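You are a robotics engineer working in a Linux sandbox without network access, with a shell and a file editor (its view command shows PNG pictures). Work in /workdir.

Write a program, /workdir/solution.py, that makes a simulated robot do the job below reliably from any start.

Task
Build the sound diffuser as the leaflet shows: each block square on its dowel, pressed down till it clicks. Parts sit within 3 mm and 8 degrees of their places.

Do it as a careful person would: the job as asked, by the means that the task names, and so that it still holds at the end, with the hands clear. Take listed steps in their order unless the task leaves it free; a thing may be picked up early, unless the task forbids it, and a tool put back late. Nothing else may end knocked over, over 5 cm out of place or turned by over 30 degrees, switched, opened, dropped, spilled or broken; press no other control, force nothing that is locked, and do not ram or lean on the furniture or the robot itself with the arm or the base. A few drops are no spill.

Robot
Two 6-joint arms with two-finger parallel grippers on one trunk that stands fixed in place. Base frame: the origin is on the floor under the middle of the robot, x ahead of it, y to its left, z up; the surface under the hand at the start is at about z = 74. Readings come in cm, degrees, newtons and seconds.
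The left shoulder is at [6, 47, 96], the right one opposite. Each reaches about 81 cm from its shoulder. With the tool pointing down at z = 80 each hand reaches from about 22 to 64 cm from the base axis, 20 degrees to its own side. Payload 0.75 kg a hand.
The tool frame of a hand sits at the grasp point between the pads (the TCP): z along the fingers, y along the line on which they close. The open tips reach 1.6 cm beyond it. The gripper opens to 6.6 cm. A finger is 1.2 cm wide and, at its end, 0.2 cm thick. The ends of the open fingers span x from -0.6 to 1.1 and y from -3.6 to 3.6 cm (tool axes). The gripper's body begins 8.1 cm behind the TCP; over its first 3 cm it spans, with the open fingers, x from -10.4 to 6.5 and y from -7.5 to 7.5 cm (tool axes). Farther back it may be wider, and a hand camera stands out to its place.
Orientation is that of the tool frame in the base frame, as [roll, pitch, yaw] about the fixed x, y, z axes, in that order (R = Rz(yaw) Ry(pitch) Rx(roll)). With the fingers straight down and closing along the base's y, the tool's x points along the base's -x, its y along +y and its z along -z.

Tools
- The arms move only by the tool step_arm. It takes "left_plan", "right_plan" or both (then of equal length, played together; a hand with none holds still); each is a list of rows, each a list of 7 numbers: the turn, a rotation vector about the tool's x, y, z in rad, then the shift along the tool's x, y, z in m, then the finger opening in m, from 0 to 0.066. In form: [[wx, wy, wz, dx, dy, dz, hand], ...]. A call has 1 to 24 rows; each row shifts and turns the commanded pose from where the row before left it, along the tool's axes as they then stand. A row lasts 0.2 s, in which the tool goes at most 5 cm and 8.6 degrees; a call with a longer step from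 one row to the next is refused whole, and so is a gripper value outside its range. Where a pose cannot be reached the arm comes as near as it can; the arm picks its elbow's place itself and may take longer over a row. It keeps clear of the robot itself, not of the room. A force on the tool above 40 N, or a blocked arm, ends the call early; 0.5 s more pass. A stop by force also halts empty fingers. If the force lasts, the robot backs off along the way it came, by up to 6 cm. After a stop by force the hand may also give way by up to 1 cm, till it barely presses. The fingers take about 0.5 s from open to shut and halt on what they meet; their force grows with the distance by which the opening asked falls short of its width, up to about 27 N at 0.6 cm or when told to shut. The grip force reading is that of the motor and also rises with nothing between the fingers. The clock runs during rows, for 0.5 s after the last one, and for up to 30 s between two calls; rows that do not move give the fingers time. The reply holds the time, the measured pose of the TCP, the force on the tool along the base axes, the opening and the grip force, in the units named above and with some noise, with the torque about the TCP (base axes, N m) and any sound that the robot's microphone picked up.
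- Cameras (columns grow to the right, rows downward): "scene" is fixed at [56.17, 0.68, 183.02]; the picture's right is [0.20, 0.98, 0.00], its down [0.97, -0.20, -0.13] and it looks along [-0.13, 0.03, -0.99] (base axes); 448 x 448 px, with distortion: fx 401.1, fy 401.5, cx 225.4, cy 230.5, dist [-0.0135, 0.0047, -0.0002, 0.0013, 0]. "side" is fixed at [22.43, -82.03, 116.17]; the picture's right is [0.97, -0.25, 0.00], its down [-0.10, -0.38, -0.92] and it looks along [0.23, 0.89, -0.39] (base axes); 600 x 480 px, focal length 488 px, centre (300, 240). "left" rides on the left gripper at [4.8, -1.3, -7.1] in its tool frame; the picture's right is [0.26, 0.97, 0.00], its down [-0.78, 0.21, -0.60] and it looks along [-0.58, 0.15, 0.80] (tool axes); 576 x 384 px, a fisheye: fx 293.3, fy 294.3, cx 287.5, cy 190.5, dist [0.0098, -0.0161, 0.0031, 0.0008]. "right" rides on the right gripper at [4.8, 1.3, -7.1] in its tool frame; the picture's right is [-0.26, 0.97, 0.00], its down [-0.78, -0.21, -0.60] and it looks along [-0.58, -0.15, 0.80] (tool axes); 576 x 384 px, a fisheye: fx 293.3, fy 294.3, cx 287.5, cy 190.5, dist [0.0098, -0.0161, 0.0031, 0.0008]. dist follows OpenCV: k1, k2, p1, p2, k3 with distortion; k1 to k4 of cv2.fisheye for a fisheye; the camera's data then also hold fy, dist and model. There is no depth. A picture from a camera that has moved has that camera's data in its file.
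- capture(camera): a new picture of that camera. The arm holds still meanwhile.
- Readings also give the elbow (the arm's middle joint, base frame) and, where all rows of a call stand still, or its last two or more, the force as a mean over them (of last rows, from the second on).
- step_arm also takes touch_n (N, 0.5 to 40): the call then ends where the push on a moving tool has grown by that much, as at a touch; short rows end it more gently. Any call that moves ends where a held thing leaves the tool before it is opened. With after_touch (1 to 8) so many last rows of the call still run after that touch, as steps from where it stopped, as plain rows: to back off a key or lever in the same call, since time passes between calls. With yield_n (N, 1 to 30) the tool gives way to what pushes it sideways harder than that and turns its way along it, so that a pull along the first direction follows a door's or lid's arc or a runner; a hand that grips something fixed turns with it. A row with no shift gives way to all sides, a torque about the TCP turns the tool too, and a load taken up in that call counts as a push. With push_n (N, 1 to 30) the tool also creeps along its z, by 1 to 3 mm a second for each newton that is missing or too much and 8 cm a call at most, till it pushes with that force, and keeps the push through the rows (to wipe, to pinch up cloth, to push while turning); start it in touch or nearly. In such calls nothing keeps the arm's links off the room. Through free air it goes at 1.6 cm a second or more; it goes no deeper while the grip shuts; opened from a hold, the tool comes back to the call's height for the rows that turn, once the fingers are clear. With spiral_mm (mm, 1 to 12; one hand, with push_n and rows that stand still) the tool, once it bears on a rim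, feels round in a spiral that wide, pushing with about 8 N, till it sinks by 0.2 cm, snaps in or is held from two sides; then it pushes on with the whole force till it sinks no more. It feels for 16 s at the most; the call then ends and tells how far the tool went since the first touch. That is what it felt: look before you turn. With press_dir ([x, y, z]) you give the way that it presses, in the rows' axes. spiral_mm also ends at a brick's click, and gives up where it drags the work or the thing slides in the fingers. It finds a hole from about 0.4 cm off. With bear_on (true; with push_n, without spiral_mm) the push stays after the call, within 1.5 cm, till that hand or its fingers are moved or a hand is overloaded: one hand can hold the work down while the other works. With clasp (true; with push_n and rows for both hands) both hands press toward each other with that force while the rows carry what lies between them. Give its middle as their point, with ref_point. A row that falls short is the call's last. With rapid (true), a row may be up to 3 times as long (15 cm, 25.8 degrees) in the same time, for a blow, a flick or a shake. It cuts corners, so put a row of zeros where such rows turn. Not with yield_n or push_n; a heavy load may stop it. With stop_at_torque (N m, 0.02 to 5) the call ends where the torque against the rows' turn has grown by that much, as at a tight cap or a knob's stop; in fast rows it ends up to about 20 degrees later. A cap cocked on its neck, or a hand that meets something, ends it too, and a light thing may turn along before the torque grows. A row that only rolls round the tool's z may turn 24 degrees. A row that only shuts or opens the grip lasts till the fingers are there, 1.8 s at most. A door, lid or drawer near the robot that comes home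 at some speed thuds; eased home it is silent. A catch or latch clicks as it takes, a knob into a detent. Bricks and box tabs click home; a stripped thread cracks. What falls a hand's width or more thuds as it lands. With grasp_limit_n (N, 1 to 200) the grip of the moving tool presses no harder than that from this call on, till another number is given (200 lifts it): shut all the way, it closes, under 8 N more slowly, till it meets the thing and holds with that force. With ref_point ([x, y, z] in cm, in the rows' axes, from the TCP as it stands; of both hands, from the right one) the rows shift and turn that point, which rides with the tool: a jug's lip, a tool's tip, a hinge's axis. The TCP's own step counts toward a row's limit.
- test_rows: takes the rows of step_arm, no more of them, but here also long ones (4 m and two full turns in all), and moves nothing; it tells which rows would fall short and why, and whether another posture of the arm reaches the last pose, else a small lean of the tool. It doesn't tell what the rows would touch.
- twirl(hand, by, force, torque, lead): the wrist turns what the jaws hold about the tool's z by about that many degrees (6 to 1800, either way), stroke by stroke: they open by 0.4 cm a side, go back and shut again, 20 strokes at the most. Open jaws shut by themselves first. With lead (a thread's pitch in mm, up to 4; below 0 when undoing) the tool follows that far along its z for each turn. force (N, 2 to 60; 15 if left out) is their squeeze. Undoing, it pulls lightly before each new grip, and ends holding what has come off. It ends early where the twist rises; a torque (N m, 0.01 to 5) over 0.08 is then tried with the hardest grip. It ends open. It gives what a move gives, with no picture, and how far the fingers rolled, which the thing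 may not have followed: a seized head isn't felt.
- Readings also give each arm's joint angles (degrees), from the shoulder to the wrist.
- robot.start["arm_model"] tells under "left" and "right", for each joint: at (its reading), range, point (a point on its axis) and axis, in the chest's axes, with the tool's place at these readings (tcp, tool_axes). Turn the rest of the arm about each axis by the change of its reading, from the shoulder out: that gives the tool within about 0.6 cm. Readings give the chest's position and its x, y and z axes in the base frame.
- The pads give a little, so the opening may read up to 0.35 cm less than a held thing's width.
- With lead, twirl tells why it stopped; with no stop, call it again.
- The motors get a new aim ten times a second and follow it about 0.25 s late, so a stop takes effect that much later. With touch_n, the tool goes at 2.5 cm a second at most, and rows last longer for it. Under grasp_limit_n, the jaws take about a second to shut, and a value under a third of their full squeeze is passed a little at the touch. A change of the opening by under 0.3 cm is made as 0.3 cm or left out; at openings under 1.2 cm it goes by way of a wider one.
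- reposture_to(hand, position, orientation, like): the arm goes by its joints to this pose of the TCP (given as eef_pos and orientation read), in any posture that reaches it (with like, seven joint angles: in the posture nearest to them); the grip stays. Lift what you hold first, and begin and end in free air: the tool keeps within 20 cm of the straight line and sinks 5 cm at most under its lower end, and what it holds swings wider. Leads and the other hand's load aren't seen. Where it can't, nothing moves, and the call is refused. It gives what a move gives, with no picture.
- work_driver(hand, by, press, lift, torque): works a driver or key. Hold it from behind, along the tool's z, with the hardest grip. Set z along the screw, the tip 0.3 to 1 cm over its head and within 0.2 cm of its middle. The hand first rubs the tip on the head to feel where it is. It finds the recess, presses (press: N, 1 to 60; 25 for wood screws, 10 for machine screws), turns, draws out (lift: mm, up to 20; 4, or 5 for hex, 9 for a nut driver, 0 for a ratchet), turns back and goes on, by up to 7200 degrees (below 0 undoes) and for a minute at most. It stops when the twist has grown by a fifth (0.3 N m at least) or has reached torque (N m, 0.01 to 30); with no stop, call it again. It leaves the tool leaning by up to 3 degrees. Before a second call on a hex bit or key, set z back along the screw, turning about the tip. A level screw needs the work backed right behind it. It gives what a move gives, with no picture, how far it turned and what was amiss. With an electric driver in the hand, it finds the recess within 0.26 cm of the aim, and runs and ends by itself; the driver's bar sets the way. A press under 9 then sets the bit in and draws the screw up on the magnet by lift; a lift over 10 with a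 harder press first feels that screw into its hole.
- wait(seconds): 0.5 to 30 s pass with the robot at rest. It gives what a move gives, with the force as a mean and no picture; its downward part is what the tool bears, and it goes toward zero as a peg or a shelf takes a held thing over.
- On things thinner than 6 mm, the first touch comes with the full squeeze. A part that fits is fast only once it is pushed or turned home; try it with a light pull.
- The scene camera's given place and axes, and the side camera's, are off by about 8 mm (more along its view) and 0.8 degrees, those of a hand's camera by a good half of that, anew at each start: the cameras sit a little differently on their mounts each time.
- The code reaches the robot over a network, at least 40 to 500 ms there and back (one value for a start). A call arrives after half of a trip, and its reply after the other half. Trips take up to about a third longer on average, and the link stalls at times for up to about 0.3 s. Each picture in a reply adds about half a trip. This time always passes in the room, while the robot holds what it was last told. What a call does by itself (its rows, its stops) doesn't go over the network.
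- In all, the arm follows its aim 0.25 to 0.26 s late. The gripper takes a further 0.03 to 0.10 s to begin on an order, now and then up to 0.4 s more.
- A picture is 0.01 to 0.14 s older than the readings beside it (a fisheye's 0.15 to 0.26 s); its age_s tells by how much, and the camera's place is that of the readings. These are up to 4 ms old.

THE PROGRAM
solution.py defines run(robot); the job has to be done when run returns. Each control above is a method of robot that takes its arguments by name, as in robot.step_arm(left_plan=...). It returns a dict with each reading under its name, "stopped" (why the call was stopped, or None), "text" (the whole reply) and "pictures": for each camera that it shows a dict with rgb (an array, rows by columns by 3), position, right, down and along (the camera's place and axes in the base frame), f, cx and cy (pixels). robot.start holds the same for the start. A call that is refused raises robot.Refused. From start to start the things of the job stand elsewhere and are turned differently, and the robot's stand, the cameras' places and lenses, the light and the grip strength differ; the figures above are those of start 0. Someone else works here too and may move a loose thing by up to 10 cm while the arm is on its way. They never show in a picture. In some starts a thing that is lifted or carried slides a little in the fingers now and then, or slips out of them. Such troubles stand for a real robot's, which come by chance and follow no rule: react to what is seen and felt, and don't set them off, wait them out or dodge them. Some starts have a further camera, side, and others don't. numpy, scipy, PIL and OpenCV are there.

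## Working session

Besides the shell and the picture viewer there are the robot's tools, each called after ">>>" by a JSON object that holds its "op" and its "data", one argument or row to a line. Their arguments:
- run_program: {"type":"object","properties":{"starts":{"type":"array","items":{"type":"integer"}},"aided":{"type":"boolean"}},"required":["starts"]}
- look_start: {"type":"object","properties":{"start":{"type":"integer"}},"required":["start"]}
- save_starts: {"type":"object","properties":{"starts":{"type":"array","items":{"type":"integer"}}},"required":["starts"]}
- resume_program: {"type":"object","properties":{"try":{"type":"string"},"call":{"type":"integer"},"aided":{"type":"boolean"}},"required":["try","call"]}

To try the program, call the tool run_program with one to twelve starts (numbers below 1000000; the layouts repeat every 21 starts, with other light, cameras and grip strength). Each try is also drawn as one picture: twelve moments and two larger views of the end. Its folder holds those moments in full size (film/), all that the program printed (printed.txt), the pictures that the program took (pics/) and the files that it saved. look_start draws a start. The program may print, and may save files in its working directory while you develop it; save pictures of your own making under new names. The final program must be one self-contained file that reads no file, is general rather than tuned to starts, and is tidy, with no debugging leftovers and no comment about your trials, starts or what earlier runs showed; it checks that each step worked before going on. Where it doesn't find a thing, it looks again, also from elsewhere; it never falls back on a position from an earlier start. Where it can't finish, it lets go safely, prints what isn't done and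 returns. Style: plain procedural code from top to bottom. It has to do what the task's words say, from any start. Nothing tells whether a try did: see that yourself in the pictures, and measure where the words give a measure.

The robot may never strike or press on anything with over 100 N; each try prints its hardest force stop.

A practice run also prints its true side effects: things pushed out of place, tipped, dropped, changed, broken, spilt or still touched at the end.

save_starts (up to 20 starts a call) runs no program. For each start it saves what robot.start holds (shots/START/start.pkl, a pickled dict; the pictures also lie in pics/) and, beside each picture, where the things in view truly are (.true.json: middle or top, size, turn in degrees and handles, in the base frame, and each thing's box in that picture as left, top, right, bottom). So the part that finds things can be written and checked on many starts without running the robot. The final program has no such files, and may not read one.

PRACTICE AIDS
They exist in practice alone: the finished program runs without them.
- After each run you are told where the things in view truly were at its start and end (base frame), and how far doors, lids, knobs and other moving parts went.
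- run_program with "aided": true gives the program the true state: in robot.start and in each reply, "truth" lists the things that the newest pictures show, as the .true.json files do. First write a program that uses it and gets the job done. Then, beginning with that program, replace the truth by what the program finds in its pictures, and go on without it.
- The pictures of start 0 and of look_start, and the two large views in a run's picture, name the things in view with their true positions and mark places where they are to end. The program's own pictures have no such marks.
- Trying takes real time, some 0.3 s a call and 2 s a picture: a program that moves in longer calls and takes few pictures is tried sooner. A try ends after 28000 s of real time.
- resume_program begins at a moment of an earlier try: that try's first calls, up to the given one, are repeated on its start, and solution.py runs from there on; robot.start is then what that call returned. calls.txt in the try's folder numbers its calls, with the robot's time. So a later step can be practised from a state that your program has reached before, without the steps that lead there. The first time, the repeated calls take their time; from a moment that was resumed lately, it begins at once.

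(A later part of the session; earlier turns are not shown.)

```bash
cd /workdir && sed -n 1,480p solution.py
```

```text
"""Builds the sound diffuser: each block goes onto its dowel, the lowest first, and is pressed till it clicks.

Every picture is matched with a model of the board and the blocks, which also tells how far the arms' readings are
off. A block that cannot be seated straight from where it lies is set down in between and gripped anew.
"""
from itertools import product

import numpy as np
import cv2
from scipy.linalg import block_diag
from scipy.spatial.transform import Rotation

# ---------------------------------------------------------------- geometry (cm, radians)

EY, EZ = np.eye(3)[1:]
RAD = np.pi / 180


def rot(w):
    return cv2.Rodrigues(np.asarray(w, float))[0]


def rotvec(R):
    return Rotation.from_matrix(R).as_rotvec()


def frame(R=None, p=(0, 0, 0)):
    T = np.eye(4)
    if R is not None:
        T[:3, :3] = R
    T[:3, 3] = p
    return T


def inv(T):
    return frame(T[:3, :3].T, -T[:3, :3].T @ T[:3, 3])


def apply(T, P):
    return np.asarray(P) @ T[:3, :3].T + T[:3, 3]


def shifted(T, d):
    return frame(T[:3, :3], T[:3, 3] + d)


def nudged(T, d):
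    """T shifted by d[:3] and turned by d[3:] about its own origin, both along the outer axes."""
    return frame(rot(d[3:]) @ T[:3, :3], T[:3, 3] + d[:3])


def gap(A, B):
    """The nudge that takes A to B."""
    return np.r_[B[:3, 3] - A[:3, 3], rotvec(B[:3, :3] @ A[:3, :3].T)]


def unit(v):
    return v / (np.linalg.norm(v, axis=-1, keepdims=True) + 1e-12)


def camera_pose(pic):
    R = np.array([pic["right"], pic["down"], pic["along"]], float).T
    u, _, v = np.linalg.svd(R)
    return frame(u @ v, pic["position"])


def project(pic, P):
    """Pixels of points that are given in the camera's frame."""
    x, y, z = P[..., 0], P[..., 1], P[..., 2]
    k = pic.get("dist", np.zeros(5))
    if pic.get("model") == "fisheye":
        r = np.hypot(x, y) + 1e-12
        t = np.arctan2(r, z)
        t2 = np.minimum(t * t, 2.5)
        s = t * (1 + t2 * (k[0] + t2 * (k[1] + t2 * (k[2] + t2 * k[3])))) / r
        u, v = x * s, y * s
    else:
        z = np.maximum(z, 1e-3)
        x, y = x / z, y / z
        r2 = np.minimum(x * x + y * y, 2.0)
        s = 1 + r2 * (k[0] + r2 * (k[1] + r2 * k[4]))
        u = x * s + 2 * k[2] * x * y + k[3] * (r2 + 2 * x * x)
        v = y * s + 2 * k[3] * x * y + k[2] * (r2 + 2 * y * y)
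    return np.stack([pic["f"] * u + pic["cx"], pic.get("fy", pic["f"]) * v + pic["cy"]], -1)


def rays(pic, uv):
    """Unit rays in the camera's frame through these pixels."""
    c = np.array([pic["cx"], pic["cy"]])
    f = np.array([pic["f"], pic.get("fy", pic["f"])])
    m = (uv - c) / f
    for _ in range(5):
        if pic.get("model") == "fisheye":
            t = np.linalg.norm(m, axis=-1, keepdims=True) + 1e-12
            d = np.concatenate([m / t * np.sin(t), np.cos(t)], -1)
        else:
            d = unit(np.concatenate([m, np.ones_like(m[..., :1])], -1))
        m = m + (uv - project(pic, d)) / f
    return d


# ---------------------------------------------------------------- arm kinematics

HANDS = ("left", "right")


def rz(a):
    c, s, o = np.cos(a), np.sin(a), np.zeros_like(a)
    return np.stack([c, -s, o, s, c, o, o, o, o + 1], -1).reshape(np.shape(a) + (3, 3))


def ry(a):
    c, s, o = np.cos(a), np.sin(a), np.zeros_like(a)
    return np.stack([c, o, s, o, o + 1, o, -s, o, c], -1).reshape(np.shape(a) + (3, 3))


def frames(R, p):
    T = np.zeros(np.broadcast_shapes(np.shape(R)[:-2], np.shape(p)[:-1]) + (4, 4))
    T[..., :3, :3], T[..., :3, 3], T[..., 3, 3] = R, p, 1
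    return T


def learn_arm(start, hand):
    m = start["arm_model"][hand]
    p = np.array(m["point"], float)
    upper = p[3] - p[1]
    moving = [0, 1, 3, 4, 5, 6]
    return {
        "name": hand,
        "sign": np.sign(m["axis"][0][2]),
        "shoulder": p[1] + start["chest position"],
        "upper": np.linalg.norm(upper),
        "crook": np.arctan2(np.hypot(*upper[:2]), upper[2]) - m["at"][1] * RAD,
        "fore": np.linalg.norm(p[5] - p[3]),
        "hand": np.linalg.norm(np.array(m["tcp"]) - p[5]),
        "range": np.array(m["range"], float)[moving] * RAD,
    }


def links(arm, q):
    """Elbow, wrist and tool frame for joint angles q (any number of sets)."""
    q = np.asarray(q, float)
    s = arm["sign"]
    base = rz(s * q[..., 0])
    elbow = arm["shoulder"] + arm["upper"] * (base @ ry(q[..., 1] + arm["crook"]))[..., 2]
    fore = base @ ry(q[..., 1] + q[..., 2])
    wrist = elbow + arm["fore"] * fore[..., 2]
    R = fore @ rz(s * q[..., 3]) @ ry(q[..., 4]) @ rz(s * q[..., 5])
    return elbow, wrist, frames(R, wrist + arm["hand"] * R[..., 2])


def forward(arm, q):
    return links(arm, q)[2]


def inverse(arm, T):
    """Joint angles for tool frames T (elbow up, wrist bent down); the arm is straight where T is too far."""
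    s, a, b = arm["sign"], arm["upper"], arm["fore"]
    w = T[..., :3, 3] - arm["hand"] * T[..., :3, 2] - arm["shoulder"]
    d = np.linalg.norm(w, axis=-1)
    dd = np.clip(d, 5, a + b - 0.01)
    aim = np.arctan2(np.hypot(w[..., 0], w[..., 1]), w[..., 2])
    up = aim - np.arccos((a * a + dd * dd - b * b) / (2 * a * dd))
    fore = aim + np.arccos((b * b + dd * dd - a * a) / (2 * b * dd))
    bearing = np.arctan2(w[..., 1], w[..., 0])
    M = np.swapaxes(rz(bearing) @ ry(fore), -1, -2) @ T[..., :3, :3]
    return np.stack([s * bearing, up - arm["crook"], fore - up + arm["crook"],
                     s * np.arctan2(M[..., 1, 2], M[..., 0, 2]),
                     np.arccos(np.clip(M[..., 2, 2], -1, 1)),
                     s * np.arctan2(M[..., 2, 1], -M[..., 2, 0])], -1)


def read_pose(reply, hand):
    R = Rotation.from_euler("xyz", reply[hand + "_orientation"], degrees=True).as_matrix()
    return frame(R, reply[hand + "_eef_pos"])


def pointing(p, heading=0.0, tilt=0.0, roll=0.0):
    """Tool frame at p whose fingers lean from straight down toward the heading; the camera trails them."""
    return frames(rz(np.asarray(heading, float)) @ ry(np.pi - np.asarray(tilt, float))
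                  @ rz(np.asarray(roll, float)), p)


def jacobian(arm, q):
    T = forward(arm, q)
    return np.array([gap(T, U) for U in forward(arm, q + 1e-5 * np.eye(6))]).T / 1e-5


# The readings miss the true pose by: joint offsets, sag, play, a shift of the arm's base, one of the tool
# and a rest that holds only near one posture. These are their spreads.
FLAWS = np.r_[np.r_[np.full(6, 2.5), 1, 0.3, 0.4, 2, 2, 2, np.full(6, 0.2)] * RAD,
              0.3, 0.3, 0.6, np.full(3, 0.3 * RAD), np.repeat([0.15, 0.5 * RAD, 0.08, 0.25 * RAD], 3)]


def joint_error(arm, q, flaws):
    elbow, wrist, T = links(arm, q + 1e-5 * np.r_[np.zeros((1, 6)), np.eye(6)])
    energy = 0.08 * elbow[:, 2] + 0.07 * wrist[:, 2] + 0.08 * (T[:, 2, 3] - 10 * T[:, 2, 2] - T[:, 2, 0])
    return flaws[:6] + flaws[6:12] * (energy[1:] - energy[0]) / 1e-5 + flaws[12:18] * arm["sense"]


def mounts(arm, flaws):
    base = nudged(frame(None, arm["shoulder"]), flaws[18:24]) @ frame(None, -arm["shoulder"])
    return base, nudged(np.eye(4), flaws[24:30] + flaws[30:])


def true_pose(arm, q=None, flaws=None):
    """Where the tool truly is at these readings of the joints."""
    q, flaws = arm["q"] if q is None else q, arm["flaws"] if flaws is None else flaws
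    base, tool = mounts(arm, flaws)
    return base @ forward(arm, q + joint_error(arm, q, flaws)) @ tool


def joints_for(arm, T, near=None):
    """The readings at which the tool truly is at T; for many T, the error is taken near one posture."""
    base, tool = mounts(arm, arm["flaws"])
    q = inverse(arm, inv(base) @ T @ inv(tool))
    return q - joint_error(arm, q - arm["flaws"][:6] if near is None else near, arm["flaws"])


def room(arm, q):
    """How far (degrees) a posture is from the joints' ends, a straight elbow and a straight wrist."""
    ends = np.minimum(q - arm["range"][:, 0], arm["range"][:, 1] - q).min(-1) - 2 * RAD
    elbow = q[..., 2] + min(0, arm["flaws"][2]) - arm["crook"] - 14 * RAD
    wrist = q[..., 4] + min(0, arm["flaws"][4]) - 14 * RAD
    return np.minimum(ends, np.minimum(elbow, wrist)) / RAD


# ---------------------------------------------------------------- the things of the job

SIDE = 4.0
LENGTH = {"cream": 2.5, "orange": 5.0, "teal": 7.5, "brown": 10.0}
BOARD_SIDE, BOARD_THICK, PITCH = 19.0, 1.2, 4.2
DOWEL_RADIUS, DOWEL_HEIGHT = 0.38, 1.3

# The height of the work top, and stretches of it (x from, x to, y from, y to): where things are sought, where its
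# own grey shows, and where blocks may be set down.
TABLE = 74.0
SEARCHED, BARE_TOP, SET_DOWN = (21, 83, -66, 66), (27, 61, -24, 48), (31, 61, -42, 42)

# The leaflet's view from above, hangers at the top; its steps go from the lowest blocks to the tallest.
PLAN = (("teal", "cream", "brown", "orange"),
        ("orange", "brown", None, "teal"),
        ("brown", "orange", "teal", "cream"),
        ("cream", "teal", "cream", "orange"))
CELLS = [(r, c) for r in range(4) for c in range(4) if PLAN[r][c]]

# The leaflet leans on its stand; its seven figures: across, up, half width, half height.
LEAFLET_HALF, LEAFLET_LEAN = np.array([0.1, 21.2, 15.1]), 30 * RAD
FIGURES = ((15.3, 18.8, 3.8, 3.3), (5.2, 18.8, 3.8, 3.3), (-4.9, 18.8, 3.8, 3.3), (-15.1, 18.4, 3.6, 3.3),
           (15.2, 5.3, 3.6, 3.3), (2.5, 6.7, 4.8, 4.5), (-12.6, 5.8, 4.6, 4.5))

QUARTERS = frames(rz(np.arange(4) * np.pi / 2), np.zeros(3))
RIDGES = np.array([(i, i + d) for d in (1, 2, 4) for i in range(8) if not i & d])

# One finger as two convex pieces: tool x, distance outward from its pad, tool z.
FINGER = (np.array([[0.85, 0, 1.6], [-0.05, 0, 1.6], [0.85, 0.25, 1.6], [2.1, 0.55, -3.3], [2.1, 2.4, -3.3],
                    [-1.5, 0.5, -5.3], [-1.5, 2.5, -5.3], [2.1, 2.6, -5.3]]),
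          np.array([[2.1, 0.55, -3.3], [2.1, 2.6, -3.3], [3.0, 0.65, -4.0], [3.0, 2.7, -4.0], [3.2, 0.7, -4.9],
                    [3.2, 2.8, -4.9], [2.4, 0.7, -7.0], [2.4, 3.5, -7.0], [-1.5, 0.5, -5.3], [-1.7, 0.5, -7.5],
                    [-1.7, 3.5, -7.5]]))
KNUCKLE = np.array([[-2.1, 0.6, -3.2], [-2.1, 2.5, -3.2], [-2.3, 0.6, -5.0], [-2.3, 2.7, -5.0]])
TIP, PAD = np.array([0.85, 0.05, 1.6]), np.array([0.35, 0, 0.8])

# Points on the rest of the hand: rail, camera, the bracket opposite it, and wrist.
HAND = np.array([[x, y, z] for x in (-2.6, 2.6) for y in np.linspace(-7.6, 7.6, 7) for z in (-8, -11.2)]
                + [[x, y, z] for x, z in ((3.6, -7.2), (5.6, -6.4), (6.7, -7.8), (6.7, -11), (-5, -8.3), (-7.6, -8.6),
                                          (-10.3, -9.5), (-11.2, -11.8), (-9, -13.5)) for y in (-2.8, 0, 2.8)]
                + [[4.6 * np.cos(a), 4.6 * np.sin(a), z] for a in np.arange(8) * np.pi / 4 for z in (-14, -18, -22)])


def within(P, stretch):
    return (P[..., 0] > stretch[0]) & (P[..., 0] < stretch[1]) & (P[..., 1] > stretch[2]) & (P[..., 1] < stretch[3])


def make_block(kind, T):
    """A block's frame sits at its middle, with z from its hole to its top."""
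    return {"kind": kind, "T": T, "half": np.array([SIDE, SIDE, LENGTH[kind]]) / 2, "level": True}


def make_board(T):
    """The board's frame sits at the middle of its plate, with x toward the hangers."""
    return {"kind": "board", "T": T, "half": np.array([BOARD_SIDE, BOARD_SIDE, BOARD_THICK]) / 2, "level": True}


def dowel_foot(cell):
    return np.array([(1.5 - cell[0]) * PITCH, (1.5 - cell[1]) * PITCH, BOARD_THICK / 2])


def seat_pose(board, cell, yaw=0.0):
    """Where a block's frame belongs when the block is home on this cell's dowel."""
    return board["T"] @ frame(rz(yaw), dowel_foot(cell) + EZ * LENGTH[PLAN[cell[0]][cell[1]]] / 2)


def resting(kind, posture):
    """A block's frame over the origin when it stands, lies or stands on its head."""
    height = SIDE / 2 if posture == "lies" else LENGTH[kind] / 2
    return frame(ry({"stands": 0.0, "lies": np.pi / 2, "inverted": np.pi}[posture]), EZ * (TABLE + height))


def on_leaflet(across, up):
    return frame(ry(LEAFLET_LEAN), EZ * TABLE) @ frame(None, [0, across, up])


def corners(body):
    return apply(body["T"], CORNERS * body["half"])


def outline(body):
    """Points along all edges of a box."""
    ends, share = corners(body)[RIDGES], np.linspace(0, 1, 5)[:, None, None]
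    return (ends[:, 0] * share + ends[:, 1] * (1 - share)).reshape(-1, 3)


def collides(body, others):
    """Whether a box reaches well into the table or into other boxes."""
    P = apply(body["T"], (np.indices((5, 5, 5)).reshape(3, -1).T / 2 - 1) * (body["half"] - 0.45))
    return P[:, 2].min() < TABLE - 0.2 or any((abs(apply(inv(b["T"]), P)) < b["half"]).all(1).any() for b in others)


def named_like(T, old):
    """Of the eight frames that describe a block at T, the one nearest to the old one."""
    return max(np.r_[T @ QUARTERS, T @ frame(ry(np.pi)) @ QUARTERS], key=lambda U: (U * old)[:3, :3].sum())


def hand_points(opening):
    tip, rest = FINGER
    finger = np.r_[tip, rest[2:], KNUCKLE, tip[[0, 1, 2, 2]] * 0.75 + tip[[3, 5, 4, 6]] * 0.25,
                   tip[[0, 1, 2, 2]] * 0.45 + tip[[3, 5, 4, 6]] * 0.55]
    return np.r_[on_finger(finger, 1, opening), on_finger(finger, -1, opening), HAND]


def on_finger(points, side, opening):
    return (points + [0, opening / 2, 0]) * [1, side, 1]


def cast(origin, dirs, bodies):
    """Distance along each ray to the first body or the table, and that body's index (-1: none)."""
    with np.errstate(divide="ignore", invalid="ignore"):
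        best = np.where(dirs[:, 2] < -1e-3, (TABLE - origin[2]) / dirs[:, 2], 1e4) + 0.3
        index = np.full(len(dirs), -1)
        for i, b in enumerate(bodies):
            R = b["T"][:3, :3]
            o, d = (origin - b["T"][:3, 3]) @ R, dirs @ R
            t1, t2 = (-b["half"] - o) / d, (b["half"] - o) / d
            near, far = np.minimum(t1, t2).max(1), np.maximum(t1, t2).min(1)
            hit = (near < far) & (near > 0) & (near < best)
            best[hit], index[hit] = near[hit], i
    return np.where(index < 0, best - 0.3, best), index


# ---------------------------------------------------------------- pictures: colours

KINDS = ("other", "board", "cream", "orange", "teal", "brown")

# Lightness, redness and blueness (logarithms, against the table's grey) in light, glare and shade:
# kind, share, mean, spread.
COLOURS = (
    ("other", 1.0, (0.0, 0.0, 0.0), (0.15, 0.025, 0.03)),
    ("other", 0.6, (-0.35, 0.0, 0.01), (0.25, 0.025, 0.035)),
    ("other", 0.4, (0.08, -0.15, -0.08), (0.12, 0.035, 0.03)),
    ("other", 0.2, (-0.3, -0.15, -0.06), (0.2, 0.04, 0.04)),
    ("other", 0.5, (-1.1, 0.0, 0.07), (0.5, 0.05, 0.06)),
    ("other", 0.2, (0.45, 0.0, -0.06), (0.15, 0.018, 0.022)),
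    ("other", 0.05, (-0.2, 0.0, -0.1), (0.8, 0.4, 0.4)),
    ("board", 1.0, (0.17, 0.17, -0.28), (0.18, 0.03, 0.06)),
    ("board", 0.3, (0.2, 0.11, -0.26), (0.08, 0.04, 0.04)),
    ("board", 0.25, (-0.2, 0.125, -0.14), (0.25, 0.02, 0.045)),
    ("board", 0.3, (-0.5, 0.22, -0.29), (0.3, 0.04, 0.09)),
    ("cream", 0.7, (0.44, 0.03, -0.18), (0.12, 0.035, 0.035)),
    ("cream", 0.4, (0.36, -0.08, -0.07), (0.08, 0.04, 0.08)),
    ("cream", 0.4, (-0.3, 0.09, -0.19), (0.3, 0.03, 0.035)),
    ("orange", 1.0, (-0.11, 0.48, -0.42), (0.2, 0.07, 0.1)),
    ("orange", 0.4, (0.03, 0.36, -0.34), (0.12, 0.05, 0.07)),
    ("orange", 0.2, (-0.5, 0.44, -0.23), (0.35, 0.045, 0.06)),
    ("orange", 0.7, (-0.9, 0.56, -0.49), (0.3, 0.07, 0.13)),
    ("teal", 1.0, (0.06, -0.55, 0.02), (0.22, 0.12, 0.035)),
    ("teal", 0.7, (-0.7, -0.55, 0.04), (0.3, 0.13, 0.04)),
    ("brown", 1.0, (-0.5, 0.22, -0.02), (0.2, 0.05, 0.04)),
    ("brown", 0.7, (-1.25, 0.26, -0.03), (0.28, 0.055, 0.05)),
)


def tones(rgb):
    v = np.log(rgb.astype(np.float32) + 6)
    return np.stack([v[..., 1], v[..., 0] - v[..., 1], v[..., 2] - v[..., 1]], -1)


def table_tone(pic, cam):
    """The grey of the table top: the commonest dull colour where the table must be."""
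    h, w = pic["rgb"].shape[:2]
    uv = np.stack(np.meshgrid(np.arange(2, w, 4), np.arange(2, h, 4)), -1).reshape(-1, 2)
    d = rays(pic, uv.astype(float)) @ cam[:3, :3].T
    P = cam[:3, 3] + d * ((TABLE - cam[2, 3]) / np.minimum(d[:, 2:], -1e-3))
    c = tones(cv2.blur(pic["rgb"], (3, 3)))[uv[:, 1], uv[:, 0]]
    dull = (c[:, 0] > 4.2) & (abs(c[:, 1] - 0.06) < 0.14) & (abs(c[:, 2] + 0.1) < 0.2)
    inside = dull & within(P, BARE_TOP)
    c = c[inside] if inside.sum() > 50 else c[dull]
    some = c[::max(1, len(c) // 300)]
    close = (np.abs(some[:, None] - c[None]) < (0.25, 0.025, 0.03)).all(-1)
    return np.median(c[close[close.sum(1).argmax()]], 0)


def classify(rgb, grey):
    """For each pixel, how likely it shows each of KINDS.

    Where red is overexposed, a thing may be redder than it looks; where green is too, white may be cream."""
    t, clipped = tones(rgb) - np.float32(grey), rgb[..., 0] > 246
    t[..., 2] -= 0.08 * t[..., 0]
    p = np.full(t.shape[:2] + (len(KINDS),), 1e-6, np.float32)
    for kind, share, mean, width in COLOURS:
        z = (t - np.float32(mean)) / np.float32(width)
        z[clipped, 1] = np.maximum(z[clipped, 1] + 0.7, 0)
        weight = np.where(clipped, width[1] / 0.05, 1).astype(np.float32) * np.float32(share / np.prod(width))
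        p[..., KINDS.index(kind)] += weight / (1 + np.einsum("ijk,ijk->ij", z, z) / 8) ** 5.5
    p[..., 2] += 0.8 * p[..., 0] * (clipped & (rgb[..., 1] > 240))
    return p / p.sum(-1, keepdims=True)


def finger_mask(pic, mount, opening):
    mask = np.zeros(pic["rgb"].shape[:2], np.uint8)
    share = np.linspace(0, 1, 5)[:, None, None, None]
    for side in (-1, 1):
        for piece in FINGER:
            P = on_finger(piece, side, opening)
            P = (P[:, None] * share + P[None] * (1 - share)).reshape(-1, 3)
            cv2.fillConvexPoly(mask, cv2.convexHull(np.int32(project(pic, apply(inv(mount), P)).round())), 1)
    v, u = np.indices(mask.shape)
    mask[np.hypot(u - pic["cx"], v - pic["cy"]) > 1.04 * pic["f"]] = 1
    return cv2.dilate(mask, np.ones((5, 5), np.uint8))


def make_view(pic, rig, mount, grey, opening=None):
    """A picture with the pose of what carries the camera (rig) and the camera's place on it (mount)."""
    h, w = pic["rgb"].shape[:2]
    step = 2 if opening is None else 3
    mask = np.zeros((h, w), np.uint8) if opening is None else finger_mask(pic, mount, opening)
    soft = np.sqrt(cv2.GaussianBlur(pic["rgb"].astype(np.float32), (0, 0), 0.6) + 4)
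    return {"pic": pic, "rig": rig, "mount": mount, "mask": mask, "soft": soft,
            "kinds": classify(cv2.GaussianBlur(pic["rgb"].astype(np.float32), (0, 0), 0.7), grey),
            "light": np.log(soft[..., 1] ** 2 + 2) - grey[0], "step": step,
            "grid": np.stack(np.meshgrid(np.arange(0.0, w, step), np.arange(0.0, h, step)), -1)}


def eye_of(view):
    return (view["rig"] @ view["mount"])[:3, 3]


def hide(view, P, margin):
    """Mask what the hull of these points covers."""
    hull = cv2.convexHull(np.int32(pixels(view, P).clip(-3000, 3000).round()))
    cv2.fillConvexPoly(view["mask"], hull, 1)
    cv2.polylines(view["mask"], [hull], True, 1, 2 * margin + 1)


def pixels(view, P):
    return project(view["pic"], apply(inv(view["rig"] @ view["mount"]), P))


def in_sight(view, uv, margin=2):
    h, w = view["mask"].shape
    ok = (uv[..., 0] >= margin) & (uv[..., 0] < w - 1 - margin) & (uv[..., 1] >= margin) & (uv[..., 1] < h - 1 - margin)
    u, v = np.clip(uv[..., 0] + 0.5, 0, w - 1).astype(int), np.clip(uv[..., 1] + 0.5, 0, h - 1).astype(int)
    return ok & (view["mask"][v, u] == 0)


def sample(image, uv):
    flat = uv.reshape(-1, 2).astype(np.float32)
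    n = len(flat)
    grid = np.zeros((n // 512 + 1, 512, 2), np.float32)
    grid.reshape(-1, 2)[:n] = flat
    layers = image.reshape(image.shape[:2] + (-1,))
    out = [cv2.remap(np.ascontiguousarray(layers[..., i:i + 3]), grid, None, cv2.INTER_LINEAR,
                     borderMode=cv2.BORDER_REPLICATE).reshape(grid.shape[0] * 512, -1)[:n]
           for i in range(0, layers.shape[2], 3)]
    return np.concatenate(out, 1).reshape(uv.shape[:-1] + image.shape[2:])


def trace(view, uv, bodies):
    """What the model shows at these pixels: the points hit and their bodies."""
```

```bash
cd /workdir && sed -n 480,960p solution.py
```

```text
    """What the model shows at these pixels: the points hit and their bodies."""
    cam = view["rig"] @ view["mount"]
    d = rays(view["pic"], uv) @ cam[:3, :3].T
    t, index = cast(cam[:3, 3], d, bodies)
    return cam[:3, 3] + d * t[:, None], index


def kind_numbers(bodies):
    return np.array([KINDS.index(b["kind"]) if b["kind"] in KINDS else 0 for b in bodies] + [0])


# ---------------------------------------------------------------- pictures: fitting the model's edges

def box_edges(view, body, spacing):
    """Points along a box's edges that face the camera: place, direction, outward direction, whether outline."""
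    eye = apply(inv(body["T"]), eye_of(view))
    half, out = body["half"], []
    for a in range(3):
        i, j = (a + 1) % 3, (a + 2) % 3
        for si in (-1, 1):
            for sj in (-1, 1):
                lean = np.array([si * eye[i] - half[i], sj * eye[j] - half[j]])
                if lean.max() <= 0:
                    continue
                mid = np.zeros(3)
                mid[i], mid[j] = si * half[i], sj * half[j]
                scale = view["pic"]["f"] / np.linalg.norm(eye - mid)
                thin = lean / np.linalg.norm(eye - mid) * 2 * half[[j, i]] * scale
                if thin.min() > 0 and thin.min() < 3:
                    continue
                length = 2 * half[a] * scale * np.sqrt(1 - unit(eye - mid)[a] ** 2)
                n = int(np.clip(length / spacing, 2, 40))
                P = mid + np.outer((np.arange(n) + 0.5) / n * 1.8 - 0.9, np.eye(3)[a] * half[a])
                outward = np.sign(mid)
                out.append(np.c_[P, np.tile(np.r_[np.eye(3)[a], outward, lean.min() <= 0], (n, 1))])
    return np.concatenate(out) if out else np.zeros((0, 10))


def dowel_edges(view, board):
    eye = apply(inv(board["T"]), eye_of(view))
    out = []
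    for cell in CELLS:
        foot = dowel_foot(cell)
        if view["pic"]["f"] * DOWEL_RADIUS / np.linalg.norm(eye - foot) < 2.5:
            continue
        toward = np.arctan2(*(eye - foot)[1::-1])
        for a in toward + np.arange(8) * np.pi / 4:
            n = np.array([np.cos(a), np.sin(a), 0])
            out.append(np.r_[foot + DOWEL_RADIUS * n + DOWEL_HEIGHT * EZ, np.cross(EZ, n), n, 2])
        if np.hypot(*(eye - foot)[:2]) > 0.45 * eye[2]:
            for a in (toward - np.pi / 2, toward + np.pi / 2):
                n = np.array([np.cos(a), np.sin(a), 0])
                out += [np.r_[foot + DOWEL_RADIUS * n + z * DOWEL_HEIGHT * EZ, EZ, n, 3] for z in (0.35, 0.7)]
    return np.array(out).reshape(-1, 10)


def visible_edges(view, bodies, chosen, spacing):
    """The chosen bodies' edge points that nothing hides, with the kinds expected on their two sides."""
    cam = view["rig"] @ view["mount"]
    local, owner = [np.zeros((0, 10))], []
    for i in chosen:
        e = box_edges(view, bodies[i], spacing)
        if bodies[i]["kind"] == "board":
            e = np.r_[e, dowel_edges(view, bodies[i])]
        local.append(e)
        owner += [i] * len(e)
    local, owner = np.concatenate(local), np.array(owner, int)
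    T = np.array([b["T"] for b in bodies])[owner]
    P = np.einsum("nij,nj->ni", T[:, :3, :3], local[:, :3]) + T[:, :3, 3]
    uv = pixels(view, P)
    keep = in_sight(view, uv, 3) & ((P - cam[:3, 3]) @ cam[:3, 2] > 1)
    local, owner, T, P, uv = local[keep], owner[keep], T[keep], P[keep], uv[keep]
    along = unit(pixels(view, P + 0.01 * np.einsum("nij,nj->ni", T[:, :3, :3], local[:, 3:6])) - uv)
    normal = along[:, ::-1] * [1, -1]
    outward = pixels(view, P + 0.01 * np.einsum("nij,nj->ni", T[:, :3, :3], local[:, 6:9])) - uv
    normal *= np.where((outward * normal).sum(1) < 0, -1, 1)[:, None]
    distance = np.linalg.norm(P - cam[:3, 3], axis=1)
    keep = np.ones(len(P), bool)
    for step in (-2.5, 0.0, 2.5):
        Q, index = trace(view, uv + step * normal, bodies)
        nearer = np.linalg.norm(Q - cam[:3, 3], axis=1) < distance - 0.25
        keep &= ~(nearer & (index != owner) & (index >= 0)) & in_sight(view, uv + step * normal)
    kinds = kind_numbers(bodies)
    edges = {"local": local[:, :3], "type": local[:, 9], "owner": owner, "uv": uv, "normal": normal,
             "inside": kinds[owner], "outside": kinds[index]}
    return {k: v[keep] for k, v in edges.items()}


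def edge_strengths(view, edges, reach):
    """How much each place along an edge point's normal looks like that edge."""
    steps = np.arange(-reach - 3, reach + 4)
    track = edges["uv"][:, None] + steps[None, :, None] * edges["normal"][:, None]
    side = edges["normal"][:, None, ::-1] * [1, -1] * np.where(edges["type"] < 2, 1.3, 0.5)[:, None, None]
    colour = sample(view["soft"], np.stack([track - side, track, track + side])).mean(0)
    change = colour[:, 4:-2] - colour[:, 2:-4]
    light = change.mean(-1)
    strength = np.sqrt(light ** 2 + 6 * ((change - light[..., None]) ** 2).mean(-1))
    kinds = sample(view["kinds"], track)
    board, cream = kinds[..., 1].copy(), kinds[..., 2].copy()
    kinds[..., 1] += cream * np.where(edges["outside"] == 2, 0.4, 0.8)[:, None]
    kinds[..., 2] += board * np.where(edges["outside"] == 1, 0.55, 0.8)[:, None]
    own = np.take_along_axis(kinds, edges["inside"][:, None, None], 2)[..., 0]
    inner, outer = np.maximum(own[:, :-6], own[:, 1:-5]), np.minimum(own[:, 6:], own[:, 5:-1])
    border = ((edges["type"] == 1) & (edges["outside"] != edges["inside"]))[:, None]
    likely = (0.1 + inner) * np.where(border, 1.1 - outer, 0.1 + np.maximum(own[:, 6:], own[:, 5:-1]))
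    likely = np.where((edges["type"] == 3)[:, None] & (light < 0), 0, likely)
    seen = in_sight(view, track)
    return strength, likely * (seen[:, :-6] & seen[:, 3:-3] & seen[:, 6:])


def find_edges(view, edges, reach):
    """The offset of the best picture edge along each normal, and a weight for it."""
    strength, likely = edge_strengths(view, edges, reach + 1)
    peak = (strength[:, 1:-1] >= strength[:, :-2]) & (strength[:, 1:-1] > strength[:, 2:])
    steps = np.arange(-reach, reach + 1)
    quality = peak * likely[:, 1:-1] * strength[:, 1:-1] ** 2 / (strength[:, 1:-1] ** 2 + 0.5 ** 2)
    k = (quality * np.sqrt(strength[:, 1:-1]) * np.exp(-(steps / reach) ** 2)).argmax(1)
    n = np.arange(len(k))
    a, b, c = strength[n, k], strength[n, k + 1], strength[n, k + 2]
    return steps[k] + np.clip(0.5 * (a - c) / np.minimum(a - 2 * b + c, -1e-6), -0.5, 0.5), np.minimum(quality[n, k], 1)


def spread(shift, turn):
    """Covariance of a pose from its spreads (cm and degrees; one number or three each)."""
    return np.diag(np.r_[np.ones(3) * shift, np.ones(3) * turn * RAD] ** 2 + 1e-10)


def fit(view, bodies, free, prior, reaches=(10, 7, 5, 3, 2, 2), start=None):
    """Move the rig and the free bodies (their indices) till the model's edges lie on the picture's.

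    The prior is the covariance of their nudges. Returns the picture's pull on the nudges, its information
    matrix, and for each body how many edge points were in sight and how many were found."""
    rig0, poses0 = view["rig"], [bodies[i]["T"] for i in free]
    y, pull, told, tally = np.zeros(len(prior)), np.zeros(len(prior)), np.zeros(prior.shape), np.zeros((len(bodies), 2))
    if start is not None:
        y[:6] = gap(rig0, start)
    slot = np.zeros(len(bodies), int)
    slot[free] = np.arange(len(free))

    def settle():
        view["rig"] = nudged(rig0, y[:6])
        for k, i in enumerate(free):
            bodies[i]["T"] = nudged(poses0[k], y[6 + 6 * k:12 + 6 * k])

    settle()
    for reach in reaches:
        edges = visible_edges(view, bodies, free, 6)
        owner, normal = edges["owner"], edges["normal"]
        if len(owner) == 0:
            break
        offset, weight = find_edges(view, edges, reach)
        goal = edges["uv"] + offset[:, None] * normal
        weight *= np.where(edges["type"] == 0, 0.5, 1.0)
        for _ in range(3):
            T = np.array([b["T"] for b in bodies])[owner]
            P = np.einsum("nij,nj->ni", T[:, :3, :3], edges["local"]) + T[:, :3, 3]
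            uv = pixels(view, P + 1e-3 * np.r_[np.zeros((1, 3)), np.eye(3)][:, None])
            miss, g = ((goal - uv[0]) * normal).sum(1), ((uv[1:] - uv[0]) * normal).sum(2).T / 1e-3
            J = np.zeros((len(P), len(free) + 1, 6))
            J[:, 0] = -np.c_[g, np.cross(P - view["rig"][:3, 3], g)]
            J[np.arange(len(P)), slot[owner] + 1] = np.c_[g, np.cross(P - T[:, :3, 3], g)]
            J = J.reshape(len(P), -1)
            w = weight / (1 + (miss / (0.3 * reach)) ** 2) / max(1.1, reach / 3) ** 2
            told = J.T @ (J * w[:, None])
            pull = np.linalg.solve(np.eye(len(y)) + told @ prior, J.T @ (w * miss) + told @ y)
            y = prior @ pull
            settle()
        good = (abs(miss) < 1.2) & (weight > 0.1)
        tally = np.stack([np.bincount(owner, None, len(bodies)), np.bincount(owner, good, len(bodies))], 1)
    return pull, told, tally


def rough_rig(view, bodies, cov, rounds=5):
    """The rig's pose at which the model's colours best cover the picture's, by a shrinking random search."""
    rng = np.random.default_rng(0)
    h, w = view["mask"].shape
    step = 8 if view["pic"].get("model") == "fisheye" else 4
    uv = np.stack(np.meshgrid(np.arange(2, w, step), np.arange(2, h, step)), -1).reshape(-1, 2).astype(float)
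    rig0, best = view["rig"], np.zeros(6)
    cov = cov + 1e-10 * np.eye(6)
    root, info = np.linalg.cholesky(cov), np.linalg.inv(cov)
    gain = np.log((view["kinds"] + 0.1) / (view["kinds"][..., :1] + 0.1)) * (view["mask"][..., None] == 0)
    for k in range(rounds):
        P, index = trace(dict(view, rig=nudged(rig0, best)), uv, bodies)
        kind = kind_numbers(bodies)[index]
        P, kind = P[kind > 0], kind[kind > 0]
        if len(P) < 5:
            break
        share = np.where(kind == 1, 0.4, 1.0)
        smooth = cv2.blur(gain, (1 + 2 * max(0, 4 - k),) * 2)
        tries = best + np.r_[np.zeros((1, 6)), rng.normal(size=(120, 6)) @ root.T * 0.55 ** k]
        cams = np.array([inv(nudged(rig0, d) @ view["mount"]) for d in tries])
        at = project(view["pic"], P @ cams[:, :3, :3].transpose(0, 2, 1) + cams[:, None, :3, 3]).round().astype(int)
        value = smooth[at[..., 1].clip(0, h - 1), at[..., 0].clip(0, w - 1), kind] @ share
        best = tries[np.argmax(value - 2 * np.einsum("ni,ij,nj->n", tries, info, tries))]
    return nudged(rig0, best)


def find_mount(pics, mount, opening):
    """The hand camera's true place, from where the two fingertips show in pictures of different ground."""
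    light = cv2.GaussianBlur(np.max([p["rgb"].max(-1) for p in pics], 0).astype(np.float32), (0, 0), 0.7)
    light = cv2.resize(light, None, fx=4, fy=4, interpolation=cv2.INTER_LINEAR)
    pic, A, b = pics[0], [np.eye(3) * 0.03], [mount[:3, 3] * 0.03]
    for side in (-1, 1):
        tip = on_finger(TIP, side, opening)
        uv = project(pic, apply(inv(mount), tip))
        ahead = unit(project(pic, apply(inv(mount), tip + [0.2, -0.15 * side, 1])) - uv)
        corner = np.maximum(np.int32((uv - 70) * 4), 0)
        patch = light[corner[1]:corner[1] + 560, corner[0]:corner[0] + 560]
        low, high = np.percentile(patch, (4, 70))
        dark = cv2.morphologyEx(np.uint8(patch < low + min(0.4 * (high - low), 45)), cv2.MORPH_OPEN, np.ones((5, 5)))
        _, label, stats, _ = cv2.connectedComponentsWithStats(dark)
        if len(stats) < 2:
            return mount
        v, u = np.nonzero(label == 1 + stats[1:, cv2.CC_STAT_AREA].argmax())
        found = (np.c_[u, v] + corner + 0.5) / 4 - 0.5
        found = found[np.argsort(found @ ahead)[-6:]].mean(0) + 1.5 * ahead
        d = mount[:3, :3] @ rays(pic, found)
        A.append(np.eye(3) - np.outer(d, d))
        b.append(A[-1] @ tip)
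    place = np.linalg.lstsq(np.concatenate(A), np.concatenate(b), rcond=None)[0]
    return frame(mount[:3, :3], place) if np.linalg.norm(place - mount[:3, 3]) < 3 else mount


# ---------------------------------------------------------------- moving an arm

STIFFNESS = np.array([100, 255, 400, 60, 120, 50.0])
FRICTION = np.array([0.18, 1.22, 0.41, 0.18, 0.22, 0.30]) * RAD
DROOP = np.array([0.05, 0.60, -0.20, 0.0, 0.20, 0.05]) * RAD
WIDE_OPEN = 6.6


class Setback(Exception):
    """A step did not work out; the job goes on from a new look at things."""


def take_arm(robot, hand):
    arm = learn_arm(robot.start, hand)
    T = read_pose(robot.start, hand)
    arm.update(robot=robot, aim=T, q=inverse(arm, T), sense=np.zeros(6), flaws=np.zeros(len(FLAWS)),
               friction=FRICTION, droop=DROOP, opening=WIDE_OPEN, width=WIDE_OPEN, held=None, clicks=0, way=0.0,
               in_step=True, nominal_mount=inv(T) @ camera_pose(robot.start["pictures"][hand]))
    arm["mount"] = arm["nominal_mount"]
    return arm


def note_pose(arm, T):
    q = inverse(arm, T)
    arm["sense"] = np.clip(arm["sense"] + (q - arm["q"]) / (0.3 * RAD), -1, 1)
    arm["way"] += np.abs(q - arm["q"]).max()
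    arm["q"] = q


def note_reply(arm, reply):
    hand = arm["name"]
    note_pose(arm, read_pose(reply, hand))
    arm["width"] = reply[hand + "_opening"]
    heard = [text for text in reply["text"].split("\n") if text.startswith("heard")]
    arm["clicks"] += any("snap" in text or "click" in text for text in heard)


def send(arm, poses):
    """Command these tool poses, a row each or more where they lie too far apart."""
    rows = []
    for goal in poses:
        first, way = arm["aim"], gap(arm["aim"], goal)
        n = int(max(np.linalg.norm(way[:3]) / 4.8, np.linalg.norm(way[3:]) / (8.3 * RAD))) + 1
        for k in range(1, n + 1):
            pose = nudged(first, way * k / n)
            step = inv(arm["aim"]) @ pose
            rows.append(np.r_[rotvec(step[:3, :3]), step[:3, 3] / 100, min(arm["opening"] / 100, 0.066)].tolist())
            arm["aim"] = pose
    for k in range(0, len(rows), 24):
        reply = arm["robot"].step_arm(**{arm["name"] + "_plan": rows[k:k + 24]})
        note_reply(arm, reply)
        if reply["stopped"] or "out of reach" in reply["text"]:
            arm["aim"], arm["in_step"] = read_pose(reply, arm["name"]), False
            raise Setback("the %s arm was stopped" % arm["name"])


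def follow(arm, path, rest=0, learn=True):
    """Take the joints along a path, each aimed past its friction on the side to which it goes."""
    path = np.array(path)
    side = np.clip(np.diff(np.r_[[arm["q"]], path], axis=0) / (0.01 * RAD), -1, 1)
    side *= np.clip(np.abs(path - arm["q"]).max(0) / (0.05 * RAD), 0, 1)
    moved = np.abs(path[-1] - (path[-3] if len(path) > 2 else arm["q"])) > 0.1 * RAD
    aims = list(forward(arm, path - arm["droop"] + arm["friction"] * side))
    send(arm, aims + aims[-1:] * rest)
    if learn:
        miss = np.clip(arm["q"] - path[-1], -0.8 * RAD, 0.8 * RAD) * moved
        arm["droop"] = DROOP + np.clip(arm["droop"] + 0.45 * miss - DROOP, -1.5 * RAD, 1.5 * RAD)
        arm["friction"] = np.clip(arm["friction"] - 0.08 * miss * side[-1], 0.5 * FRICTION, 1.6 * FRICTION)


def paced(arm, stops, pace):
    """Rows along straight lines through these postures, slower at the two ends."""
    stops = np.array(stops)
    share = np.linspace(0, len(stops) - 1, 40 * (len(stops) - 1) + 1)
    dense = np.stack([np.interp(share, np.arange(len(stops)), c) for c in stops.T], 1)
    T = forward(arm, dense)
    shift = np.linalg.norm(np.diff(T[:, :3, 3], axis=0), axis=1)
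    turn = np.linalg.norm(np.diff(T[:, :3, :3], axis=0), axis=(1, 2)) / np.sqrt(2)
    cost = np.max([shift / pace, turn / (7.5 * RAD), np.abs(np.diff(dense, axis=0)).max(1) / (9 * RAD)], 0)
    cost = np.r_[0, np.cumsum(cost + 1e-9)]
    n = int(cost[-1] + 0.6) + 2
    speed = np.minimum(1, np.minimum((np.arange(n) + 1) * 0.5, (n - np.arange(n)) ** 2 * 0.2))
    return np.stack([np.interp(np.cumsum(speed) / speed.sum() * cost[-1], cost, c) for c in dense.T], 1)


def line(arm, A, B, spacing=1.0):
    """Postures along the straight way from the true pose A to B, without the first."""
    way = gap(A, B)
    n = int(max(np.linalg.norm(way[:3]) / spacing, np.linalg.norm(way[3:]) / (4 * RAD))) + 1
    return np.array([joints_for(arm, nudged(A, way * k / n)) for k in range(1, n + 1)])


def glide(arm, T, pace=1.0, rest=0, learn=True):
    path = line(arm, true_pose(arm), T, pace)
    if room(arm, path).min() < -4:
        raise Setback("a pose is out of the %s arm's reach" % arm["name"])
    if pace > 0.7:
        before = path[-2] if len(path) > 1 else arm["q"]
        path = np.r_[path[:-1], [0.3 * before + 0.7 * path[-1]], path[-1:]]
    follow(arm, path, rest, learn)


def set_fingers(arm, opening):
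    arm["opening"] = opening
    send(arm, [arm["aim"]])


def bear_down(arm, newtons):
    """From where the tool bears on something, aim the soft joints so that it presses straight down."""
    lever = -jacobian(arm, arm["q"])[2] / 100
    aim = arm["q"] - arm["droop"] + newtons * lever / STIFFNESS + arm["friction"] * np.clip(lever * 20, -1, 1)
    now = inverse(arm, arm["aim"])
    send(arm, forward(arm, np.array([(now + aim) / 2, aim, aim])))


def ease_off(arm):
    send(arm, [forward(arm, arm["q"] - arm["droop"])] * 2)


def get_in_step(arm):
    """After a stop, give the robot a whole pose again, so that the rows start from a known one."""
    T = forward(arm, arm["q"] - arm["droop"])
    angles = Rotation.from_matrix(T[:3, :3]).as_euler("xyz", degrees=True)
    try:
        reply = arm["robot"].reposture_to(hand=arm["name"], position=T[:3, 3].tolist(), orientation=angles.tolist(),
                                          like=np.insert(arm["q"] / RAD, 2, 0).tolist())
    except arm["robot"].Refused:
        return
    note_reply(arm, reply)
    arm["aim"], arm["in_step"] = read_pose(reply, arm["name"]) if reply["stopped"] else T, not reply["stopped"]


# ---------------------------------------------------------------- pictures: finding things

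def coarse(view, image):
    return image[::view["step"], ::view["step"]]


def index_map(view, bodies):
    """Which body the model shows at each point of the view's grid (-1: none)."""
    return trace(view, view["grid"].reshape(-1, 2), bodies)[1].reshape(view["grid"].shape[:2])


def row_sums(view, gain):
    return np.pad(np.cumsum(gain * (coarse(view, view["mask"]) == 0), 1), ((1, 1), (1, 0))).astype(np.float32)


def covered(view, sums, T, half):
    """The sum of a gain (given by its row sums) inside a box's outline, for many poses T of the box."""
    P = (CORNERS * half) @ T[:, :3, :3].transpose(0, 2, 1) + T[:, None, :3, 3]
    uv = (pixels(view, P) / view["step"] + [0.5, 1]).astype(np.float32)
    top, bottom = uv[..., 1].min(1), uv[..., 1].max(1)
    v = top[:, None] + (bottom - top)[:, None] * np.linspace(1 / 24, 23 / 24, 12, dtype=np.float32)
    first, way = uv[:, None, RIDGES[:, 0]], uv[:, None, RIDGES[:, 1]] - uv[:, None, RIDGES[:, 0]]
    share = (v[..., None] - first[..., 1]) / (way[..., 1] + 1e-6)
    u, on = first[..., 0] + share * way[..., 0], abs(share - 0.5) <= 0.5
    left, right = np.where(on, u, 1e4).min(-1), np.where(on, u, -1e4).max(-1)
    inside = sample(sums, np.stack([right, v], -1)) - sample(sums, np.stack([left, v], -1))
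    return inside.mean(1) * (bottom - top)


def on_table(tries):
    return frames(rz(tries[..., 2]), tries * [1, 1, 0])


def best_cover(parts, tries, size, poses=on_table):
    """The pose at which boxes (view, row sums, offset, half size) cover most gain, by a shrinking search."""
    rng = np.random.default_rng(0)
    for k in range(7):
        T = poses(tries)
        value = sum(covered(view, sums, T @ offset, half) for view, sums, offset, half in parts)
        elite = tries[np.argsort(-value)[:14 - 2 * k]]
        tries = np.r_[elite, (elite + rng.normal(size=(24,) + elite.shape) * size * 0.62 ** k).reshape(-1, len(size))]
    return T[value.argmax()], value.max()


def find_leaflet(views):
    """The leaflet, by the pattern of its coloured figures on white paper."""
    parts = []
    for view in views:
        coloured = (1 - coarse(view, view["kinds"])[..., 0]) * (coarse(view, view["light"]) < 0.27)
        paper = np.clip(coarse(view, view["light"]) / 0.2, -1, 1) * (1 - coloured)
        figures, sheet = row_sums(view, 2 * coloured - 0.4 - 0.5 * paper), row_sums(view, 0.3 * paper - coloured)
        parts += [(view, figures, on_leaflet(u, v), np.array([0, w, h])) for u, v, w, h in FIGURES]
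        parts.append((view, sheet, on_leaflet(0, LEAFLET_HALF[2]), LEAFLET_HALF))
    tries = np.stack(np.meshgrid(np.arange(52, 75, 2.5), np.arange(-20, 31, 2.5), [-0.15, 0, 0.15]), -1).reshape(-1, 3)
    foot = best_cover(parts, tries, np.array([1.3, 1.3, 0.07]))[0]
    return {"kind": "leaflet", "foot": foot, "T": foot @ on_leaflet(0, LEAFLET_HALF[2]), "half": LEAFLET_HALF}


def own_colour(view, kind):
    kinds = coarse(view, view["kinds"])
    return kinds[..., KINDS.index(kind)] + (0.8 * kinds[..., 2] if kind == "board" else 0)


def colour_tally(view, bodies, shown):
    """For each body, how many grid points where it should show have its colour, and how many the background's."""
    tally, kinds = np.zeros((len(bodies), 2)), coarse(view, view["kinds"])
    inner = (cv2.erode(shown.astype(np.int16), np.ones((2, 2))) == shown) & (coarse(view, view["mask"]) == 0)
    for i, body in enumerate(bodies):
        if body["kind"] in KINDS:
            here = inner & (shown == i)
            own = own_colour(view, "board" if body["kind"] == "cream" else body["kind"])[here] > 0.25
            other = kinds[here][:, 0] + kinds[here][:, 1] * (body["kind"] != "orange") > 0.5
            tally[i] = own.sum(), (~own & other).sum()
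    return tally


def polish(view, bodies, group, cov):
    """Fit new bodies, as one rigid group, to the picture's edges; how well they then agree with it (0 to 1)."""
    model, mine = bodies + group, list(range(len(bodies), len(bodies) + len(group)))
    lever = np.concatenate([np.zeros((6, 6))] + [carried(group[0], body) for body in group])
    edges = fit(dict(view), model, mine, lever @ cov @ lever.T, (5, 3, 2, 2))[2][mine].sum(0)
    own, wrong = colour_tally(view, model, index_map(view, model))[mine].sum(0)
    whole = cv2.contourArea(cv2.convexHull(np.float32(pixels(view, corners(group[0])) / view["step"])))
    if own < 0.35 * whole or wrong > 0.12 * own or edges[0] < 6:
        return 0.0
    return edges[1] / edges[0]


def carried(leader, body):
    """How a nudge of the leader nudges a body that is fast on it."""
    M = np.eye(6)
    M[:3, 3:] = np.cross(np.eye(3), body["T"][:3, 3] - leader["T"][:3, 3]).T
    return M


def on_level(shift, turn):
    return spread([shift, shift, 0], [0, 0, turn])


def stray_patches(view, bodies, kind, anywhere=False):
    """Patches of this kind's colour that no body explains (as rays), and the gain for new bodies.

    Glare makes the board look like a cream block, so there one is sought only on request."""
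    shown = index_map(view, bodies)
    names = np.array([body["kind"] for body in bodies] + [""])[shown]
    alike = (kind, "leaflet", "board") if kind == "cream" and not anywhere else (kind, "leaflet")
    taken = cv2.dilate(np.uint8(np.isin(names, alike)), np.ones((3, 3))) > 0
    kinds = coarse(view, view["kinds"])
    white = kinds[..., 0] * (kind == "cream") * (names == "board") * (coarse(view, view["light"]) > 0.3)
    own = own_colour(view, kind) + white
    against = kinds[..., 0] - white + kinds[..., 1] * {"board": 0, "cream": 0.45}.get(kind, 1)
    gain = np.where(taken, -0.1 - against * (shown < 0), own - against - 0.1 * (1 - own))
    eye, d = eye_of(view), rays(view["pic"], view["grid"]) @ (view["rig"] @ view["mount"])[:3, :3].T
    far = (TABLE + 2 - eye[2]) / np.minimum(d[..., 2], -1e-3)
    P = eye + d * far[..., None]
    stray = (own > 0.35) & (gain > 0) & (coarse(view, view["mask"]) == 0) & within(P, SEARCHED)
    count, label = cv2.connectedComponents(cv2.morphologyEx(np.uint8(stray), cv2.MORPH_OPEN, np.ones((2, 2))))
    area = np.bincount(label.ravel(), ((far * view["step"] / view["pic"]["f"]) ** 2).ravel(), count)
    least = 90 if kind == "board" else 6
    return [d[label == k] for k in np.argsort(-area) if k and area[k] > least and (label == k).sum() > 12], gain


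def seeds(view, patch, height, count=500):
    """Random places (x, y, yaw) at this height along a patch's rays."""
    rng, eye = np.random.default_rng(0), eye_of(view)
```

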